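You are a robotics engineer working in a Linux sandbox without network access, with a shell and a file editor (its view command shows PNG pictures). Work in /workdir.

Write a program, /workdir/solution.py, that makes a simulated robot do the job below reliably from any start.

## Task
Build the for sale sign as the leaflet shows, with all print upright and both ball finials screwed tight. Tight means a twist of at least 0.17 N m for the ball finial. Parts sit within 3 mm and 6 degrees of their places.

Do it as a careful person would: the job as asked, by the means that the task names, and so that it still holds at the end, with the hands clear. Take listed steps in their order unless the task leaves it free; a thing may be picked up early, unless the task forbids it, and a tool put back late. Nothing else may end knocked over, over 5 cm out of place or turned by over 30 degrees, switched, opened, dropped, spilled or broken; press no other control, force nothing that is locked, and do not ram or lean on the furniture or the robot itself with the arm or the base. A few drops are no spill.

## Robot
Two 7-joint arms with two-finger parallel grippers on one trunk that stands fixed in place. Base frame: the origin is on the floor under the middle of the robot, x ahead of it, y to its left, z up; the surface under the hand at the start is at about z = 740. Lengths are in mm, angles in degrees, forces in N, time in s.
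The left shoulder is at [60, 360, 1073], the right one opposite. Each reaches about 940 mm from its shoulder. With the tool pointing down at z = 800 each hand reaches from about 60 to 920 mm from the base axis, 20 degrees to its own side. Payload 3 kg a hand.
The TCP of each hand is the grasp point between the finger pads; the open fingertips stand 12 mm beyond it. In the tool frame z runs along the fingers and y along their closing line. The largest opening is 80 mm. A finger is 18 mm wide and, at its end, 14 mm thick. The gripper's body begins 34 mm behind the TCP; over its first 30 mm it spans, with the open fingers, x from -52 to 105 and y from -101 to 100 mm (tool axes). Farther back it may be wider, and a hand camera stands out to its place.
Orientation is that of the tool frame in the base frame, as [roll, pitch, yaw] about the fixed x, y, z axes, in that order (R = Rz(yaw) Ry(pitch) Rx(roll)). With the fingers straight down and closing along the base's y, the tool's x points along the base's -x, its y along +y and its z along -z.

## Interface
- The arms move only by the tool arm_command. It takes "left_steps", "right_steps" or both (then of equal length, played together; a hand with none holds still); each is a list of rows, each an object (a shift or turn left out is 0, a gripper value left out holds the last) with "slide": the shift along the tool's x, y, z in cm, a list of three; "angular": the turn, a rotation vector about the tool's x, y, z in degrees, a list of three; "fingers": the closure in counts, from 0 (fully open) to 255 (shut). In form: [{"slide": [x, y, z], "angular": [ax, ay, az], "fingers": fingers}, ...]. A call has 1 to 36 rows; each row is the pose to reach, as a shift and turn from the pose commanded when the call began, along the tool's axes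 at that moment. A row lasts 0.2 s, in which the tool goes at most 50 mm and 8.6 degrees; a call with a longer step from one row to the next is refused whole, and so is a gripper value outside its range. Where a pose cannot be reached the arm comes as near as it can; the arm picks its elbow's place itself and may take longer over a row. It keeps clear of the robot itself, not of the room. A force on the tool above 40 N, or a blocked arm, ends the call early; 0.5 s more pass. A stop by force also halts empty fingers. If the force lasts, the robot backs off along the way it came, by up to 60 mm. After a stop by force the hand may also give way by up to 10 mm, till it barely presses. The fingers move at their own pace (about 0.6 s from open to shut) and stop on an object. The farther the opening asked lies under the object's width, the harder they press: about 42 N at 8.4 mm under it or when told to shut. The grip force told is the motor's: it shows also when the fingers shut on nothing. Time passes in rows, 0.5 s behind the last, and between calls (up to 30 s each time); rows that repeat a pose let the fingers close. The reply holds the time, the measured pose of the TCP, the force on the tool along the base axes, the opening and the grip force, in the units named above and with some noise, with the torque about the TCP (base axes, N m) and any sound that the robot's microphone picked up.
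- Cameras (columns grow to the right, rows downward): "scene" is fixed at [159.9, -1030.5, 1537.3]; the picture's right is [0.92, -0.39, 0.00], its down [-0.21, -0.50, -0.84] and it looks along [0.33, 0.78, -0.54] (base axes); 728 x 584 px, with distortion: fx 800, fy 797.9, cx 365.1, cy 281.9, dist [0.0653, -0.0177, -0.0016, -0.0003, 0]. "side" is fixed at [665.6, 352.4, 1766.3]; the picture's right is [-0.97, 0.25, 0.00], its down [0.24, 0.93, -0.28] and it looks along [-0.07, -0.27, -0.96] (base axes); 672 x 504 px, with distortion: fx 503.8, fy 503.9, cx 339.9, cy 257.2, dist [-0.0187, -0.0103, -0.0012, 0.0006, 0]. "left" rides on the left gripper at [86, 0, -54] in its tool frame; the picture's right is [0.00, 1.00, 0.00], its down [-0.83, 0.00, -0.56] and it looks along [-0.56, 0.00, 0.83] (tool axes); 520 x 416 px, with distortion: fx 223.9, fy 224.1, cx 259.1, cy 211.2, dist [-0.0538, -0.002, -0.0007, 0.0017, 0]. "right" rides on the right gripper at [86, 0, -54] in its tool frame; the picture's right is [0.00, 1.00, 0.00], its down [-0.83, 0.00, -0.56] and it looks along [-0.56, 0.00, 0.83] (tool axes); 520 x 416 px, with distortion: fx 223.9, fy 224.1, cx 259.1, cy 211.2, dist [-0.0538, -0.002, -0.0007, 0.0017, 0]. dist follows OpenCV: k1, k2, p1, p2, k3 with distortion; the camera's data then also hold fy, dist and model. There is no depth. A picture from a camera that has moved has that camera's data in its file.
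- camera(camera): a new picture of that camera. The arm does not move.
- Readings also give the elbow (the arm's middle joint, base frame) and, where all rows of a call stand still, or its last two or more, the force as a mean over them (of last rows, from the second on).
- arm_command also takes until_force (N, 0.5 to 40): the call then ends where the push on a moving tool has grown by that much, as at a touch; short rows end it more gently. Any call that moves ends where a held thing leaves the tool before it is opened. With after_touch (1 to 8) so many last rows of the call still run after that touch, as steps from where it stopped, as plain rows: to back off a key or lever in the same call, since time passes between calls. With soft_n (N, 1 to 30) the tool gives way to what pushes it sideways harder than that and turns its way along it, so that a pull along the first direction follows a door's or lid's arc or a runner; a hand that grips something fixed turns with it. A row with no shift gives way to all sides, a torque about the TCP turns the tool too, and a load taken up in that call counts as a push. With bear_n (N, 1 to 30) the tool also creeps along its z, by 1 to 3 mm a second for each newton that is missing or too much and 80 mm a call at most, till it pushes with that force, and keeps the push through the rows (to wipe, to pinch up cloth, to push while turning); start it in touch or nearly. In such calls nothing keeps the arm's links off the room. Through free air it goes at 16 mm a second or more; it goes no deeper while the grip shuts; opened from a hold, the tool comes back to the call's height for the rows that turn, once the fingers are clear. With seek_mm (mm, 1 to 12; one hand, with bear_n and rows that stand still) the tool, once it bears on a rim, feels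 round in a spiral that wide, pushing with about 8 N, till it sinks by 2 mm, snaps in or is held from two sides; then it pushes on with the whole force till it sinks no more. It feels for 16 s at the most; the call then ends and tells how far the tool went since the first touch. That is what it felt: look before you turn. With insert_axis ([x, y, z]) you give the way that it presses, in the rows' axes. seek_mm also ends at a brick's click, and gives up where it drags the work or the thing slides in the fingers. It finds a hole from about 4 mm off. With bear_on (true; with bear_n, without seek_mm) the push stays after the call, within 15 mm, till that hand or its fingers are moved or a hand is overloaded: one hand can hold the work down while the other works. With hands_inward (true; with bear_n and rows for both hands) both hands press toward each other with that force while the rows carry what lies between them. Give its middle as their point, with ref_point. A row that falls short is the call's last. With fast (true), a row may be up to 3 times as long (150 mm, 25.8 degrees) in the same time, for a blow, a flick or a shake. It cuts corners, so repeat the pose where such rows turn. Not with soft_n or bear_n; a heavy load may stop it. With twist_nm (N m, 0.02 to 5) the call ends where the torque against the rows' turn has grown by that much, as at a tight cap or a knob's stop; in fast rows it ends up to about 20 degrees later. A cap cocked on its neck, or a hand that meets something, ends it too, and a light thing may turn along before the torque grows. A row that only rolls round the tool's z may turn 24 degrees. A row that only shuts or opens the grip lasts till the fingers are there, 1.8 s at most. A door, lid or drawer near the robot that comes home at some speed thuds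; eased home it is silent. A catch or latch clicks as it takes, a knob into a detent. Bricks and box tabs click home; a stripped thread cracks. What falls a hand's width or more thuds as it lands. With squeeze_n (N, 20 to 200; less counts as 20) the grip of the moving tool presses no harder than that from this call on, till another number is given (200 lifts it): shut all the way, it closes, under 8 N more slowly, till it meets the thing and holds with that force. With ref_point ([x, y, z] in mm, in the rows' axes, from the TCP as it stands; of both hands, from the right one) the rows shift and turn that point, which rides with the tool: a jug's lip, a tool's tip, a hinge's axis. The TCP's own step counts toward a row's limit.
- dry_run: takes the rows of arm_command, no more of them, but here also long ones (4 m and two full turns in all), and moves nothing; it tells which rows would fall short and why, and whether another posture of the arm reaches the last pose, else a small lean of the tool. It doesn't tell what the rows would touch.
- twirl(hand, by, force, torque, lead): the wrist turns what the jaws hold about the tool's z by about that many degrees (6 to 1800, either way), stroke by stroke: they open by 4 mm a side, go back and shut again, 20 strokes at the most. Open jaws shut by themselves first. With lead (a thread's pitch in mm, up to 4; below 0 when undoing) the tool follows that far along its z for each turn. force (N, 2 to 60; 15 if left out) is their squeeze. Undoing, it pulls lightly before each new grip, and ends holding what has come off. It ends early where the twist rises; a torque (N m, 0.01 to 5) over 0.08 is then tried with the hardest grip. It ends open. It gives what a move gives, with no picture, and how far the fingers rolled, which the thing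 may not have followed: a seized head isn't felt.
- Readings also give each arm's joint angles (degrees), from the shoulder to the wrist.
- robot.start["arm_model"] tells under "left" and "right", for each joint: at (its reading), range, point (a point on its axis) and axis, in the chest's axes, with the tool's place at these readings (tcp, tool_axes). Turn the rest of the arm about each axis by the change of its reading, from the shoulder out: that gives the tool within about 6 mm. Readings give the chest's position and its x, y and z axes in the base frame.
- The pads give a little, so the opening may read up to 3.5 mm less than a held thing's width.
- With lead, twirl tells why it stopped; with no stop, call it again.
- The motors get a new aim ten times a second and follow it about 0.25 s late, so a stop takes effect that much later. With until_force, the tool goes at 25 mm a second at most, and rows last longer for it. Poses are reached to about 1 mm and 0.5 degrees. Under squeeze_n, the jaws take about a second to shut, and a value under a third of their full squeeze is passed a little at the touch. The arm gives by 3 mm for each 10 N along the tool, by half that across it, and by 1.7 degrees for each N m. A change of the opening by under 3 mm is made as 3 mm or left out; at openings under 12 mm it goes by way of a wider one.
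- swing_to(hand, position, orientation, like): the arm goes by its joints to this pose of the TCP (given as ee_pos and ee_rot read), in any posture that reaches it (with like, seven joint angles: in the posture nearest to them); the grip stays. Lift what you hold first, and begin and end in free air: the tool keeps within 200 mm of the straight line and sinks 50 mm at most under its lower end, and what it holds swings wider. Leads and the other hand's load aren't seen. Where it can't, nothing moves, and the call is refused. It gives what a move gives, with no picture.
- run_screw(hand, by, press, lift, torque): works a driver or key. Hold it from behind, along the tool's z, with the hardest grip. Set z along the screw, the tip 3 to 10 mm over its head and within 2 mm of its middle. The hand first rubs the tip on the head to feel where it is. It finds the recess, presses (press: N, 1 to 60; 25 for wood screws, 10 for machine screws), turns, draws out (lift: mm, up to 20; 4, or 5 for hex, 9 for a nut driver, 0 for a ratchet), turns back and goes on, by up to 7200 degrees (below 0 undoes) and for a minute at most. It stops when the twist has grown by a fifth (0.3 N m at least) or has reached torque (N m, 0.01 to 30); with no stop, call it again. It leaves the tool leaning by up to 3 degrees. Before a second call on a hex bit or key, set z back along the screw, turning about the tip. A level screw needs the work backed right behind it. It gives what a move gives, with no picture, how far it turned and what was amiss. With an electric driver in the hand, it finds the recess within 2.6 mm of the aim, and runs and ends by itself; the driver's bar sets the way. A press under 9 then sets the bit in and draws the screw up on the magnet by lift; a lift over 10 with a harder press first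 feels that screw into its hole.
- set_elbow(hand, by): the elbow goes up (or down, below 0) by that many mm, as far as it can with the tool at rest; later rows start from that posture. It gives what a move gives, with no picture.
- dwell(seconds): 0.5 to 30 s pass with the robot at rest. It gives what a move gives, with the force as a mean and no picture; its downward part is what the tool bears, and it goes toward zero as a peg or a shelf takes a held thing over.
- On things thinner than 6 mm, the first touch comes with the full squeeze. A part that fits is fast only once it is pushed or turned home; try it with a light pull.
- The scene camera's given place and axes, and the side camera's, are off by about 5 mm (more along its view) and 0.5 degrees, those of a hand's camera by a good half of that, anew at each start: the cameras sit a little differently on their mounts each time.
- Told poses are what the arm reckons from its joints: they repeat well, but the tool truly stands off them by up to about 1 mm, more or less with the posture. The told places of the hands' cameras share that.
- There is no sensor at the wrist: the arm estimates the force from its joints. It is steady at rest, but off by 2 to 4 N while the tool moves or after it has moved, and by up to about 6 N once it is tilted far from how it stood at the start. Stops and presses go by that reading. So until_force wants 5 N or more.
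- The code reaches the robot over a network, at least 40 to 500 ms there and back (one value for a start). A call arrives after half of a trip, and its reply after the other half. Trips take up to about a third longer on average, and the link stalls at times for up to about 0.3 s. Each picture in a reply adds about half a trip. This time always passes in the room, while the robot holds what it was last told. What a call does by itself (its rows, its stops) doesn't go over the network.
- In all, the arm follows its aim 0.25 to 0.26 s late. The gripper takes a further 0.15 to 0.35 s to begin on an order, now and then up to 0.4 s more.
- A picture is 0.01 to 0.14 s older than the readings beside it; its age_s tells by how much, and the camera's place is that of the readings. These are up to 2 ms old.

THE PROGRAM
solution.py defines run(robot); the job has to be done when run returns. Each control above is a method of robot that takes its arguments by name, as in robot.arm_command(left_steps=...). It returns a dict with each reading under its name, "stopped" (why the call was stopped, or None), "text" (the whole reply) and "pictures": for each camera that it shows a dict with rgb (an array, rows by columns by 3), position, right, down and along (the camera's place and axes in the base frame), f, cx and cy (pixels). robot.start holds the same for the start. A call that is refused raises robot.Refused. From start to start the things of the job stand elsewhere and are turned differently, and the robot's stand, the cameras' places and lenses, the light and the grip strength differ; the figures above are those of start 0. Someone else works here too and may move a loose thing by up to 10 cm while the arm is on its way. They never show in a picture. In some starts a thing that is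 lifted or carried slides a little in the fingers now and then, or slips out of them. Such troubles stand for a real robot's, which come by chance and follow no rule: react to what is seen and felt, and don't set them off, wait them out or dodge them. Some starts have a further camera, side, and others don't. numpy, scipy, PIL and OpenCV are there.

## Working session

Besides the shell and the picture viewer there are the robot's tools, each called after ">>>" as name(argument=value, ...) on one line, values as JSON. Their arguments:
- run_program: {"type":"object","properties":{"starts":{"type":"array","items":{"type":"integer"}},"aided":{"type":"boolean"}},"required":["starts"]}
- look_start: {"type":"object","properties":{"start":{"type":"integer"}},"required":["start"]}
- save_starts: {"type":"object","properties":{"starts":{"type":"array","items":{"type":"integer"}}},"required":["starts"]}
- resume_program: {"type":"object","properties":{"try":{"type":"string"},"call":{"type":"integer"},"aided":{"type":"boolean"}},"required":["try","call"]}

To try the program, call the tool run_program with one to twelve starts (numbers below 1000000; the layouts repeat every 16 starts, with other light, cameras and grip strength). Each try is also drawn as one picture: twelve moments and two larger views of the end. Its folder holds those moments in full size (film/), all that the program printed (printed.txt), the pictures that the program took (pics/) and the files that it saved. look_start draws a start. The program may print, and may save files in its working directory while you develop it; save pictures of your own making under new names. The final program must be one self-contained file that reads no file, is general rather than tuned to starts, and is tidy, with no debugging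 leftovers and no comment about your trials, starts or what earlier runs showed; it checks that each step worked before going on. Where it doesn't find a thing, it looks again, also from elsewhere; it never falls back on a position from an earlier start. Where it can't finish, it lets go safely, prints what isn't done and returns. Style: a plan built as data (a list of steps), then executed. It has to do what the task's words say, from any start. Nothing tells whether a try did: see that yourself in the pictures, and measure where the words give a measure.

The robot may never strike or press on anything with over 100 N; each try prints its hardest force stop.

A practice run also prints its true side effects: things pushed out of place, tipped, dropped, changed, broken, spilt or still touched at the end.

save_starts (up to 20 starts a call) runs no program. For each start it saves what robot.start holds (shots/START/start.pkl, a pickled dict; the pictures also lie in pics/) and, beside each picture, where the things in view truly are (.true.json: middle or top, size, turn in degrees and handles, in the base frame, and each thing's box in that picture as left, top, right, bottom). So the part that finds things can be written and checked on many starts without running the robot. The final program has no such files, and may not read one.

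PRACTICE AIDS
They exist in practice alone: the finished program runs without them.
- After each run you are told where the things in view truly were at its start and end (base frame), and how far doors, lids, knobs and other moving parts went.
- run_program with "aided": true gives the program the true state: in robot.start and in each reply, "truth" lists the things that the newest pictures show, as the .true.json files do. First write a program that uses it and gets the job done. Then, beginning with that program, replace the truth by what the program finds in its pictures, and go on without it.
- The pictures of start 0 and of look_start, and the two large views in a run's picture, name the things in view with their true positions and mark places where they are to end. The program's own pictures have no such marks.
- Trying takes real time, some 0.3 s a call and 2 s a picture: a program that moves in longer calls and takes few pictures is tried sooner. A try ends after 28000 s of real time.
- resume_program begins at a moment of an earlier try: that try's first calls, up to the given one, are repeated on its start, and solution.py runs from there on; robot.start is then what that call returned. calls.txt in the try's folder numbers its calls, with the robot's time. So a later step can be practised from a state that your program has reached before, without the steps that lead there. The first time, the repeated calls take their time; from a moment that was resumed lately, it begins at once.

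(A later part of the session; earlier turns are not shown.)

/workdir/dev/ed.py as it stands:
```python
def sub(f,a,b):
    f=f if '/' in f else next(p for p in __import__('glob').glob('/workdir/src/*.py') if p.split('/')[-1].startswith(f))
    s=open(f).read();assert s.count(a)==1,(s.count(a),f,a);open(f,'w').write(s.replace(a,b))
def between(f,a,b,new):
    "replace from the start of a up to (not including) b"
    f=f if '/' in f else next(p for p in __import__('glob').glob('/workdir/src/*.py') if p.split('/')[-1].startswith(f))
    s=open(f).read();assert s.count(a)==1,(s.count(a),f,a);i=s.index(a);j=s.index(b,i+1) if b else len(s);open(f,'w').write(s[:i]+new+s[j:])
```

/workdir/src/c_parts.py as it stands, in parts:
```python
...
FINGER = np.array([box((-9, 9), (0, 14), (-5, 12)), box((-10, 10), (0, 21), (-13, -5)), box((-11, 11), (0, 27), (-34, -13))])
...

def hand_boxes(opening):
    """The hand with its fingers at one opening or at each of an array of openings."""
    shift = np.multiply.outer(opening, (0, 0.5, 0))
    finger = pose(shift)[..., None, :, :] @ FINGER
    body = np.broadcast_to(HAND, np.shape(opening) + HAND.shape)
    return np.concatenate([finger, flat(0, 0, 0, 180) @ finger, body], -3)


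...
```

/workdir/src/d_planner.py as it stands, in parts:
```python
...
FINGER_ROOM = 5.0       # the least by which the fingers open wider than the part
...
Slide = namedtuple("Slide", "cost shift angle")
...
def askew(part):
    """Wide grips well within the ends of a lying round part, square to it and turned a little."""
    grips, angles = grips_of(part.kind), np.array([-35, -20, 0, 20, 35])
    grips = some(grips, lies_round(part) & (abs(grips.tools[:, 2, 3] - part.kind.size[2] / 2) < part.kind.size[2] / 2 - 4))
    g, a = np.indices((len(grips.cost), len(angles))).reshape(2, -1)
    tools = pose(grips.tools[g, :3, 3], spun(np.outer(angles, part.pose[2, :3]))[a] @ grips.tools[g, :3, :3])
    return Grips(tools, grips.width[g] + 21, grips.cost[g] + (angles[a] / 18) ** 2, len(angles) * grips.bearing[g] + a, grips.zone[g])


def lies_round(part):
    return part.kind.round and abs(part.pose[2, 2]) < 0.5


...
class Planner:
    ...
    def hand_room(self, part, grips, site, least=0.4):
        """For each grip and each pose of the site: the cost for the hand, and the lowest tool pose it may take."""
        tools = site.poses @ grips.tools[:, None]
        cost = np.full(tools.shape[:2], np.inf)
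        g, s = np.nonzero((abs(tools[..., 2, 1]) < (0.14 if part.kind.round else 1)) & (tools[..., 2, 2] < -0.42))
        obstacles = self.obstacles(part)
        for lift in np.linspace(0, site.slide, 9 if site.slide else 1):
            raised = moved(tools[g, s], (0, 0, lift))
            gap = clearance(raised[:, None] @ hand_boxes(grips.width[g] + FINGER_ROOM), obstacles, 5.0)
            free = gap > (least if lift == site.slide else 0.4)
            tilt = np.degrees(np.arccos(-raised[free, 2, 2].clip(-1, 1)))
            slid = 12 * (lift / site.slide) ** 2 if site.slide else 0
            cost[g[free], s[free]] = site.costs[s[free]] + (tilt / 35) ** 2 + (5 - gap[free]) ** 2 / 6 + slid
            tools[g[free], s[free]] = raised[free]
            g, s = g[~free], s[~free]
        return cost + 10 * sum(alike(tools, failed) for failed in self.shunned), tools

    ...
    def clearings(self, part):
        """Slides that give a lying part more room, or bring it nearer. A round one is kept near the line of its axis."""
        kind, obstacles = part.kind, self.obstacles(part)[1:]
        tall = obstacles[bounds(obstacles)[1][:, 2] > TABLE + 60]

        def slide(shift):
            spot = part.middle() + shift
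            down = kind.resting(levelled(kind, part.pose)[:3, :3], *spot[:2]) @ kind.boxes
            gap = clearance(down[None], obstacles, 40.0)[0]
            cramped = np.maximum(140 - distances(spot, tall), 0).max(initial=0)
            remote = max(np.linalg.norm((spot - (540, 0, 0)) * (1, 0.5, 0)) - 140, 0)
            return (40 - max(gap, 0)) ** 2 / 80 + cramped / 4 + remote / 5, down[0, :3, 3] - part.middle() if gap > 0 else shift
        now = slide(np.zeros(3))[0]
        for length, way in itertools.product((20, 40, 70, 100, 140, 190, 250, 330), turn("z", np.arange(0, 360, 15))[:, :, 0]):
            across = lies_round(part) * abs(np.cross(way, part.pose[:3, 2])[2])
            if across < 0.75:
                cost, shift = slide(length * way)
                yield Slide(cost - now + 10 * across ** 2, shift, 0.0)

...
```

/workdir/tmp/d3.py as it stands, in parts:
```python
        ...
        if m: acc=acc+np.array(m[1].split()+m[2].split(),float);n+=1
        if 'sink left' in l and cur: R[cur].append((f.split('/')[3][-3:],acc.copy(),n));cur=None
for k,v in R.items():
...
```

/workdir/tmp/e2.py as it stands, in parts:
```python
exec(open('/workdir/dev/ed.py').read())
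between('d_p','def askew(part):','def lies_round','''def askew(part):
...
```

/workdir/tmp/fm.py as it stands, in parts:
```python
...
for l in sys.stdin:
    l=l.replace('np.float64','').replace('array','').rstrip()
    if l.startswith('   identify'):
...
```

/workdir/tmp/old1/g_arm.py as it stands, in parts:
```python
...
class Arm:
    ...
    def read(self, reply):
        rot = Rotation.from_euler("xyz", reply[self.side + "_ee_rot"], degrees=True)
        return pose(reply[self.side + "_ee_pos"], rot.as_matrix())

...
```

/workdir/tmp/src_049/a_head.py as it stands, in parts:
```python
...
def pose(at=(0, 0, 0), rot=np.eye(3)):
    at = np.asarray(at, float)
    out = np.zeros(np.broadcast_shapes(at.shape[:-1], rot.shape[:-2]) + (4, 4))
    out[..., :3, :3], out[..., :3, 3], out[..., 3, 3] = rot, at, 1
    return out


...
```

```bash
cd /workdir; cat > tmp/e3.py <<'EOF'
exec(open('/workdir/dev/ed.py').read())
between('c_p','def hand_boxes(opening):','    body = np.broadcast_to','''def hand_boxes(opening, travel=0.0):
    """The hand at one opening or at each of an array of openings. Each finger also takes up its `travel` inward."""
    shift = np.multiply.outer(opening, (0, 0.5, 0))
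    finger = pose(shift)[..., None, :, :] @ (FINGER + travel / 2 * np.outer((0, 1, 0, 0), (0, 1, 0, -1)))
''')
sub('d_p','hand_boxes(grips.width[g] + FINGER_ROOM), obstacles, 5.0)','hand_boxes(grips.width[g] + FINGER_ROOM, FINGER_ROOM / 2), obstacles, 5.0)')
sub('d_p','np.array([-35, -20, 0, 20, 35])','np.array([-45, -25, 0, 25, 45])')
sub('d_p','grips.width[g] + 21,','grips.width[g] + 24,')
sub('d_p','''            across = lies_round(part) * abs(np.cross(way, part.pose[:3, 2])[2])
            if across < 0.75:
                cost, shift = slide(length * way)
                yield Slide(cost - now + 10 * across ** 2, shift, 0.0)''','''            if not lies_round(part) or length < 80 and abs(way @ part.pose[:3, 2]) > 0.95:
                cost, shift = slide(length * way)
                yield Slide(cost - now, shift, 0.0)''')
EOF
python3 tmp/e3.py; for r in runs/048* runs/054*; do awk -v r=${r#runs/} '/^TAKE pen/{p=1;print r, $0} p&&/^MOVE|poke|sink|seated pen/{print} p&&/arm_c/{last2=last;last=$0} p&&/sink left/{print last}' $r/log.txt; done | sed 's/np.float64//g; s/array//g; s/_start/ /; s/stopped in.*//; s/  #[0-9]* [0-9]*s arm_c . n[0-9]* \[[^]]*\]//; s/{.until.*//; s/   poke.*foot/ P/; s/ s 0.*//; s/seated pen/=>/; s/TAKE pen//; s/ w 11.0//; s/ z \[.*\] tilt/ t/; s/MOVE (.seat., [0-9]*,//; s/, None)//; s/height 0.0//; s/sink left/L/; s/ o 1[0-9.]* g[0-9]*//' | tr '\n' ' ' | sed 's/  */ /g; s/ 0[45][48] /\n&/g' | cut -c1-260
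```

```text
048 108 right 0 [ 0. -0. 79.] t 0 0 P [ 0.1 0.3 -4.2] -4.2 P [-0.2 0.6 -4.1] -4.1 L -0.1 F [0.6, -0.3, 2.1] o 9.3 g44 => [ 0.1 4.1 -2.4] 2.7 => [-0.3 4.2 0.4] 3.0 => [ 3.9 -1.2 -0.1] 3.3
 048 108 right 0 [ 0. -0. 79.] t 3 0 P [ 0.1 -0.4 -5.3] -5.3 P [ 0.1 0. -4.7] -4.7 L -0.0 F [-0.5, 1.5, 1.7] o 9.3 g44 => [ 0.1 0.1 -0.1] 0.2 => [ 0.1 -0.1 -0. ] 0.2
 048 109 right 1 [ 3.5 -0. 79. ] t 15 15 P [-0.9 0.3 -4.9] -4.8 P [-0.2 0.6 -5.4] -5.4 L 0.0 F [-0.6, 0.7, 5.0] o 9.2 g30 => [ 0.4 -1. -0.3] 0.9 => [ 0.2 -0.2 -0.1] 0.2
 048 110 right 0 [ 0. -0. 64.5] t 0 0 P [-0.3 -0.4 -5. ] -5.0 P [-0.1 -0.8 -5.1] -5.1 L 0.6 F [-0.1, -3.1, -0.3] o 9.6 g38 => [ 0.3 -0.7 -0. ] 0.3 => [ 0. -0.6 -0. ] 0.2
 048 114 right 0 [ 0. -0. 79.] t 0 0 P [ 0. -0.1 -4. ] -4.0 P [ 0.4 -0. -4.4] -4.4 L -0.0 F [0.7, 2.2, -1.5] o 9.3 g20 => [3.6 2.6 0. ] 3.5 => [ 3.8 2.8 -0.2] 3.3 => [ 1.7 -4.3 -0.2] 3.3
 048 114 right 0 [ 0. -0. 79.] t 3 0 P [-0.1 0.1 -5. ] -5.0 P [ 0.4 0.5 -5.1] -5.1 L 0.1 F [-0.3, 0.9, 0.4] o 9.3 g20 => [-0.6 -4. -0.1] 3.4 => [-1.1 -4. -0.1] 2.6 => [ 3.5 -2. 0. ] 2.8
 048 114 left 0 [ 0. -0. 64.5] t 5 8 P [ 0.1 0.4 -4.3] -4.2 P [ 0.2 0.6 -4.5] -4.5 L -0.4 F [-1.2, 0.1, 5.8] o 9.6 g20 => [ 0.3 0.4 -0.2] 0.1 => [0.1 0.2 0. ] 0.0
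 048 118 right 32 [ 0. -0. 84.] t 38 MOVE ('hand', 31, 49, (([-3.5, 0. , 34.5]), ([ 0.9, 0. , -0.5]), (11.0))) 60 P [ 0.1 0.3 -5.3] -5.3 P [-0. 0.3 -5.2] -5.1 L 0.3 F [2.2, -0.9, 3.3] o 9.8 g41 => [-0.2 0.1 -0. ] 0.2 => [-0.1 -0.2 -0.2] 0.2
 048 123 right 0 [ 0. -0. 79.] t 0 0 P [ 0.9 0.4 -5.1] -5.0 P [ 0.9 0.7 -4.9] -4.9 L 1.1 F [-0.6, 1.3, 0.0] o 9.1 g36 => [ 0.3 0. -0. ] 0.4 => [0.1 0. 0. ] 0.2
 054 160 right 0 [ 0. -0. 64.5] t 0 0 P [ 0.1 0.3 -4.6] -4.6 P [ 0.2 0.1 -4.2] -4.2 L -0.3 F [-3.1, -2.4, 0.8] o 9.9 g21 => [ 0.2 0.2 -0.5] 0.5 => [ 0.2 -0.2 -0.1] 0.0
 054 161 right 0 [ 0. -0. 64.5] t 8 8 P [-0.3 0. -5. ] -4.9 P [-0.5 0.1 -4.7] -4.7 L 0.1 F [-3.4, -2.3, -0.5] o 9.8 g41 => [ 1.6 -0.1 0.2] 0.9 => [ 1.6 -0.8 -0.1] 1.8
 054 163 right 0 [ 0. -0. 64.5] t 0 0 P [-0.6 0.1 -4.2] -4.2 P [ 0.7 -0.3 -6.3] -6.3 L 4.4 F [-0.5, 2.0, 1.5] o 9.4 g30 L 3.3 F [0.5, 2.3, 0.9] o 9.4 g30 L 2.3 F [-3.1, 4.0, -0.7] o 9.4 g30 L 1.2 F [-3.2, 0.1, 0.1] o 9.4 g30 => [-2.7 -1.1 -0.4] 2.8 => [-3.5 -1
 054 163 left 0 [ 0. -0. 79.] t 2 0 P [ 0.4 -0.9 -5. ] -5.0 P [ 0.1 -1.1 -5.1] -5.0 L -0.1 F [-1.3, -1.0, 1.2] o 9.1 g30 => [ 0.6 -0.2 -0.2] 0.2 => [ 0.4 -0.1 -0.1] 0.2
 054 164 right 0 [ 0. -0. 79.] t 0 0 P [ 0.4 0.2 -4.7] -4.6 P [ 0.1 0.4 -5.9] -5.8 L -0.9 F [-0.3, -0.3, 6.7] o 9.2 g43 => [2.5 3.3 0.2] 2.7 => [ 2.7 3.1 -0.7] 3.0 => [ 4. -0.8 -0.5] 2.9
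 054 164 right 0 [ 0. -0. 79.] t 3 0 P [-0.7 -0.5 -5.1] -5.0 P [-0.4 0. -5.7] -5.6 L 0.2 F [-0.1, 0.6, 2.6] o 9.2 g43 => [-0.2 0.5 0.1] 0.0 => [ 0.1 0.2 -0.1] 0.2
 054 167 right 0 [ 0. -0. 64.5] t 8 8 P [-0.9 -0.6 -5.1] -5.1 P [-1.1 -0.2 -4.9] -4.8 L 0.9 F [0.3, -0.2, 2.4] o 9.9 g35 => [-0.4 0.2 0.1] 0.4 => [-0.4 -0.2 -0. ] 0.2
 054 168 right 0 [ 0. -0. 64.5] t 0 0 P [ 0.2 0.1 -5.1] -5.1 P [-0. -0.2 -5. ] -5.0 L 1.3 F [-0.6, 2.0, -1.8] o 9.6 g27 => [-2.1 3.5 -2. ] 4.2 => [-2.5 3.7 0.4] 3.9 => [-4.3 -1.2 0.3] 3.9
 054 168 right 0 [ 0. -0. 64.5] t 4 0 P [-0.8 -0.7 -5.3] -5.2 P [-0.8 -0.3 -5.1] -5.0 L 0.4 F [-1.0, 1.5, -0.6] o 9.6 g27 => [-0.1 4.2 -0.2] 3.6 => [0.3 3.7 0.4] 3.1 => [ 3.4 -1.2 0.3] 3.0
 054 168 left 0 [ 0. -0. 79.] t 3 0 P [ 0.1 0.2 -4.7] -4.7 P [-1. -1. -8.1] -8.0 L -2.4 F [-1.3, 0.2, 1.5] o 9.0 g27 => [-0.3 -0.2 0.1] 0.1 => [ 0. -0.2 -0.1] 0.0
 054 175 right 0 [ 0. -0. 64.5] t 0 0 P [ 0.1 -0.2 -5.6] -5.6 P [ 0.1 -0.5 -5.5] -5.4 L 0.4 F [-0.5, 0.7, -1.4] o 9.8 g36 => [-2.9 -0.3 0.3] 3.0 => [-2.7 0. -0.3] 1.4 => [-0.9 -2.7 -0.3] 1.3
 054 175 right 0 [ 0. -0. 64.5] t 2 0 P [ 0.3 -0.2 -4.9] -4.8 P [-0. -0.6 -4.5] -4.4 L 0.4 F [-0.4, 1.8, -0.9] o 9.8 g36 => [-0.4 -0. 0. ] 0.5 => [-0.4 -0. -0.1] 0.2 
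```

```bash
cd /workdir; cat dev/build.sh; ls src dev tmp | head -100; wc -l src/*.py; cat tmp/e3.py
```

```text
#!/bin/bash
# build.sh [dev files...]
cd /workdir; cat src/*.py > solution.py; for f in "$@"; do cat dev/$f >> solution.py; done; python3 -m py_compile solution.py; wc -l solution.py
dev:
build.sh
c1.py
c2.py
c3.py
c4.py
c5.py
c6.py
cfg.py
dp.py
dr.py
ed.py
f1.py
f2.py
f3.py
f4.py
fin.py
g1.py
geo.py
gf.sh
gp.py
gz.py
hook.py
idn.py
ih.py
inject.py
ld.py
lg.sh
lib0.py
lib1.py
lib2.py
m1.py
m2.py
m3.py
m4.py
m5.py
m6.py
meas.py
p1.py
p2.py
p3.py
r1.py
reach.py
rt.py
rv.py
sg.py
sheet.py
sheet2.py
sm.sh
snap.py
stop.py
syn.py
t12.py
t15.py
t_corner.py
t_drag.py
t_pry.py
test11.py
tk.py
tk.sh
topview.py
tr.py
truth.py
v1.py
vd.py
x0.npy
x1.npy

src:
a_head.py
b_kin.py
c_parts.py
d_planner.py
e_views.py
f_finding.py
f_scene.py
g_arm.py
h_builder.py

tmp:
a.png
a.py
a.txt
b.png
b.py
b.txt
c.py
cal_016_start0.pkl
cal_016_start1.pkl
cal_016_start3.pkl
col.pkl
d1.py
d10.py
d2.py
d3.py
d4.py
d5.py
d6.py
d7.py
d8.py
   110 src/a_head.py
    82 src/b_kin.py
   260 src/c_parts.py
   713 src/d_planner.py
   133 src/e_views.py
   374 src/f_finding.py
   279 src/f_scene.py
   135 src/g_arm.py
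   723 src/h_builder.py
  2809 total
exec(open('/workdir/dev/ed.py').read())
between('c_p','def hand_boxes(opening):','    body = np.broadcast_to','''def hand_boxes(opening, travel=0.0):
    """The hand at one opening or at each of an array of openings. Each finger also takes up its `travel` inward."""
    shift = np.multiply.outer(opening, (0, 0.5, 0))
    finger = pose(shift)[..., None, :, :] @ (FINGER + travel / 2 * np.outer((0, 1, 0, 0), (0, 1, 0, -1)))
''')
sub('d_p','hand_boxes(grips.width[g] + FINGER_ROOM), obstacles, 5.0)','hand_boxes(grips.width[g] + FINGER_ROOM, FINGER_ROOM / 2), obstacles, 5.0)')
sub('d_p','np.array([-35, -20, 0, 20, 35])','np.array([-45, -25, 0, 25, 45])')
sub('d_p','grips.width[g] + 21,','grips.width[g] + 24,')
sub('d_p','''            across = lies_round(part) * abs(np.cross(way, part.pose[:3, 2])[2])
            if across < 0.75:
                cost, shift = slide(length * way)
                yield Slide(cost - now + 10 * across ** 2, shift, 0.0)''','''            if not lies_round(part) or length < 80 and abs(way @ part.pose[:3, 2]) > 0.95:
                cost, shift = slide(length * way)
                yield Slide(cost - now, shift, 0.0)''')
```

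```bash
cd /workdir; dev/build.sh; sed -n 1,60p dev/p1.py; nproc; grep -n '#DEV' src/*.py | cut -c1-170
```

```text
2809 solution.py
# offline dry run of the planner through the Builder's own decisions
exec(open('/workdir/dev/ld.py').read())
def tilt(T): return int(np.degrees(np.arccos(np.clip(-T[2,2],-1,1))))
class R: pass
class Mock(Builder):
    def __init__(s,L):
        r=R();r.start={'stopped':None,'text':'',**start_of(L)};super().__init__(r);true_scene(TRUTH[L],s.scene);s.out=[];s.t=time.time()
    def say(s,x): s.out.append(x+(f'[{time.time()-s.t:.0f}s]' if time.time()-s.t>6 else ''));s.t=time.time()
    def put(s,side,tool,joints):
        a=s.arms[side];a.at=a.aim=tool;a.joints=a.chain.solve(tool[None],joints[None])[0][0]
    def survey(s): pass
    def park(s,a): return True
    def visit(s,arm,lk): s.lk=lk.cost;return True
    def take(s,part,c):
        s.say(f'|{part.name[:5]} {c.side[0]}{c.cost:.0f}');s.put(c.side,c.reach.tool,c.reach.joints);part.holder=None;s.held,s.hold=part,c._replace(cost=0.0);s.arms[c.side].opening=c.width
    def present(s,reach,h):
        s.put(s.hold.side,moved(reach.part,h*UP)@s.hold.grip,reach.joints)
        if len(s.watch(reach.tool@inv(s.hold.grip),30))<2: s.lk=99
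    def set_down(s,reach): s.present(reach,25);s.say(f'table{reach.cost:.0f}/{s.lk:.0f}');s.held.pose=reach.part;s.held=s.hold=None
    def hand_over(s,reach,c):
        s.put(s.hold.side,reach.tool,reach.joints)
        if len(s.watch(reach.part,15))<2: s.lk=99
        s.say(f'hand{c.cost:.0f}/{s.lk:.0f}');s.hold=c._replace(cost=0.0);s.put(c.side,c.reach.tool,c.reach.joints)
    def insert(s,reach,step):
        s.present(reach,step.depth+14);s.say(f'seat{reach.cost:.0f}t{tilt(reach.tool)}/{s.lk:.0f}');p=s.held;p.pose,p.fitted,p.steps=reach.part,True,(step,);s.held=s.hold=None
    def fetch(s,part,c,shift): s.say(f'|FETCH {part.name}');part.pose=moved(part.pose,shift*(1,1,0))
    def drag(s,part,c,sl): s.say(f'|DRAG {part.name}');s.planner.shunned.append(c.reach.tool);part.pose=slid(part,sl.shift,sl.angle)
    def tow(s,part,c,shift): s.say(f'|TOW{c.cost:.0f}');shift_along(s.scene.things,part.holder,moved(part.holder.pose,shift))
    def haul(s):
        s.say(f'|HAUL {(s.site-s.scene.base.pose)[:2,3]} {wrapped(yaw_of(s.site)-yaw_of(s.scene.base.pose)):.0f} {bool(s.planner.hauls(s.site))}');shift_along(s.scene.things,s.scene.base,s.site);s.site=None
    def screw(s,step):
        part=next(t for t in s.scene.things if PLAN[PLAN.index(step)-1] in t.steps);side,r=s.planner.upright_reach(part,part.pose,14);s.say(f'scr{side[0]}{r.cost:.0f}');part.steps+=(step,);part.pose=s.scene.base.pose@pose(step.seat)
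    def inspect(s): pass
    def review(s): s.say('site');super().review()
    def recover(s): raise Lost('trouble')
if __name__=='__main__':
  for L in map(int,sys.argv[1:]):
    B=Mock(L);t0=time.time()
    try: B.build()
    except Lost as e: B.say('LOST '+str(e))
    print(L,' '.join(B.out),round(time.time()-t0),__import__('resource').getrusage(0).ru_maxrss//1000,'MB',flush=True)
2
src/f_scene.py:128:        log('   follow',holder.name,[round(float(m.score()),2) for m in matches],round(best.agreement,2),(best.pose-last)[:2,3],round(wrapped(yaw_of(be
src/f_scene.py:159:        log('   anchor',view.side,shift,'s',round(match.score(),2),round(match.agreement,2),round(match.support,2))  #DEV
src/f_scene.py:183:        log('   sighted',(inv(pivot)@near.motion@pivot)[:2,3],round(yaw_of(near.motion),1),'s',round(near.score(),2),round(here,2),'bar',round(bar,2)) 
src/f_scene.py:213:        log('   seated',part.name,(inv(seat@part.kind.centre)@match.pose@part.kind.centre)[:3,3],round(angle,1),'s',round(match.score(),2),round(match.
src/f_scene.py:220:        log('   print',part.name,round(1000*(own-max(merits))),round(1000*part.trust))  #DEV
src/f_scene.py:238:        log('   traces',part.name,[((at@part.kind.centre)[:3,3],round(float(share),2)) for at,share in found])  #DEV
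src/f_scene.py:263:        log('   identify',part.name,round(float(share),2),[(round(m.score(),2),round(self.merit(part,m),2)) for m in matches])  #DEV
src/h_builder.py:103:        compare(self, arm, blinds)  #DEV
src/h_builder.py:151:            log('SURVEY missing',missing,{k:(m[:3,3].round(1),rotvec(m[:3,:3]).round(2).tolist()) for k,m in scene.mounts.items()})  #DEV
src/h_builder.py:217:                log('   lookout',round(lookout.cost,1),carry(inv(arm.at),carry(lookout.tool,LENS)))  #DEV
src/h_builder.py:234:        d = inv(arm.at) @ match.pose @ self.hold.grip  #DEV
src/h_builder.py:235:        log('   gauge',d[:3,3],rotvec(d[:3,:3]),'s',round(match.score(),2),round(match.agreement,2),round(match.support,2))  #DEV
src/h_builder.py:278:        log('TAKE',part.name,choice.side,round(choice.cost),'w',choice.width,choice.grip[:3,3],'z',choice.grip[:3,2],'tilt',round(np.degrees(np.arcco
src/h_builder.py:380:            log('   poke',nudge[:2,3],round(yaw_of(nudge),1),'foot',foot.mean(0)-(0,0,step.depth),round(foot[:,2].max()-step.depth,1))  #DEV
src/h_builder.py:406:            log('   sink','left',round(left,1),'height',round(height,1))  #DEV
src/h_builder.py:441:        log('PULL',shift)  #DEV
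src/h_builder.py:473:        log('DRAG',part.name,choice.side,round(choice.cost),part.middle(),slide.shift,round(slide.angle),'tilt',round(np.degrees(np.arccos(-start[2,2
src/h_builder.py:484:        log('TIP',choice.side,round(choice.cost))  #DEV
src/h_builder.py:539:        log('HAUL')  #DEV
src/h_builder.py:573:        log('AWKWARD',[p.name for p in self.awkward])  #DEV
src/h_builder.py:611:        log('MOVE',move and (move.goal,round(move.cost),round(np.degrees(np.arccos(-move.reach.tool[2,2].clip(-1,1)))),move.taker and (move.taker.gri
src/h_builder.py:630:        log('   screwed',snug,(arm.at-reach.tool)[:3,3])  #DEV
src/h_builder.py:674:                log('TROUBLE again',trouble)  #DEV
src/h_builder.py:682:        log('SITE',(site-self.scene.base.pose)[:2,3],wrapped(yaw_of(site)-yaw_of(self.scene.base.pose)))  #DEV
src/h_builder.py:693:                log('HITCH',hitch)  #DEV
src/h_builder.py:696:                log('TROUBLE',trouble)  #DEV
src/h_builder.py:715:    robot = Spy(robot)  #DEV
src/h_builder.py:717:    robot.builder = builder  #DEV
```

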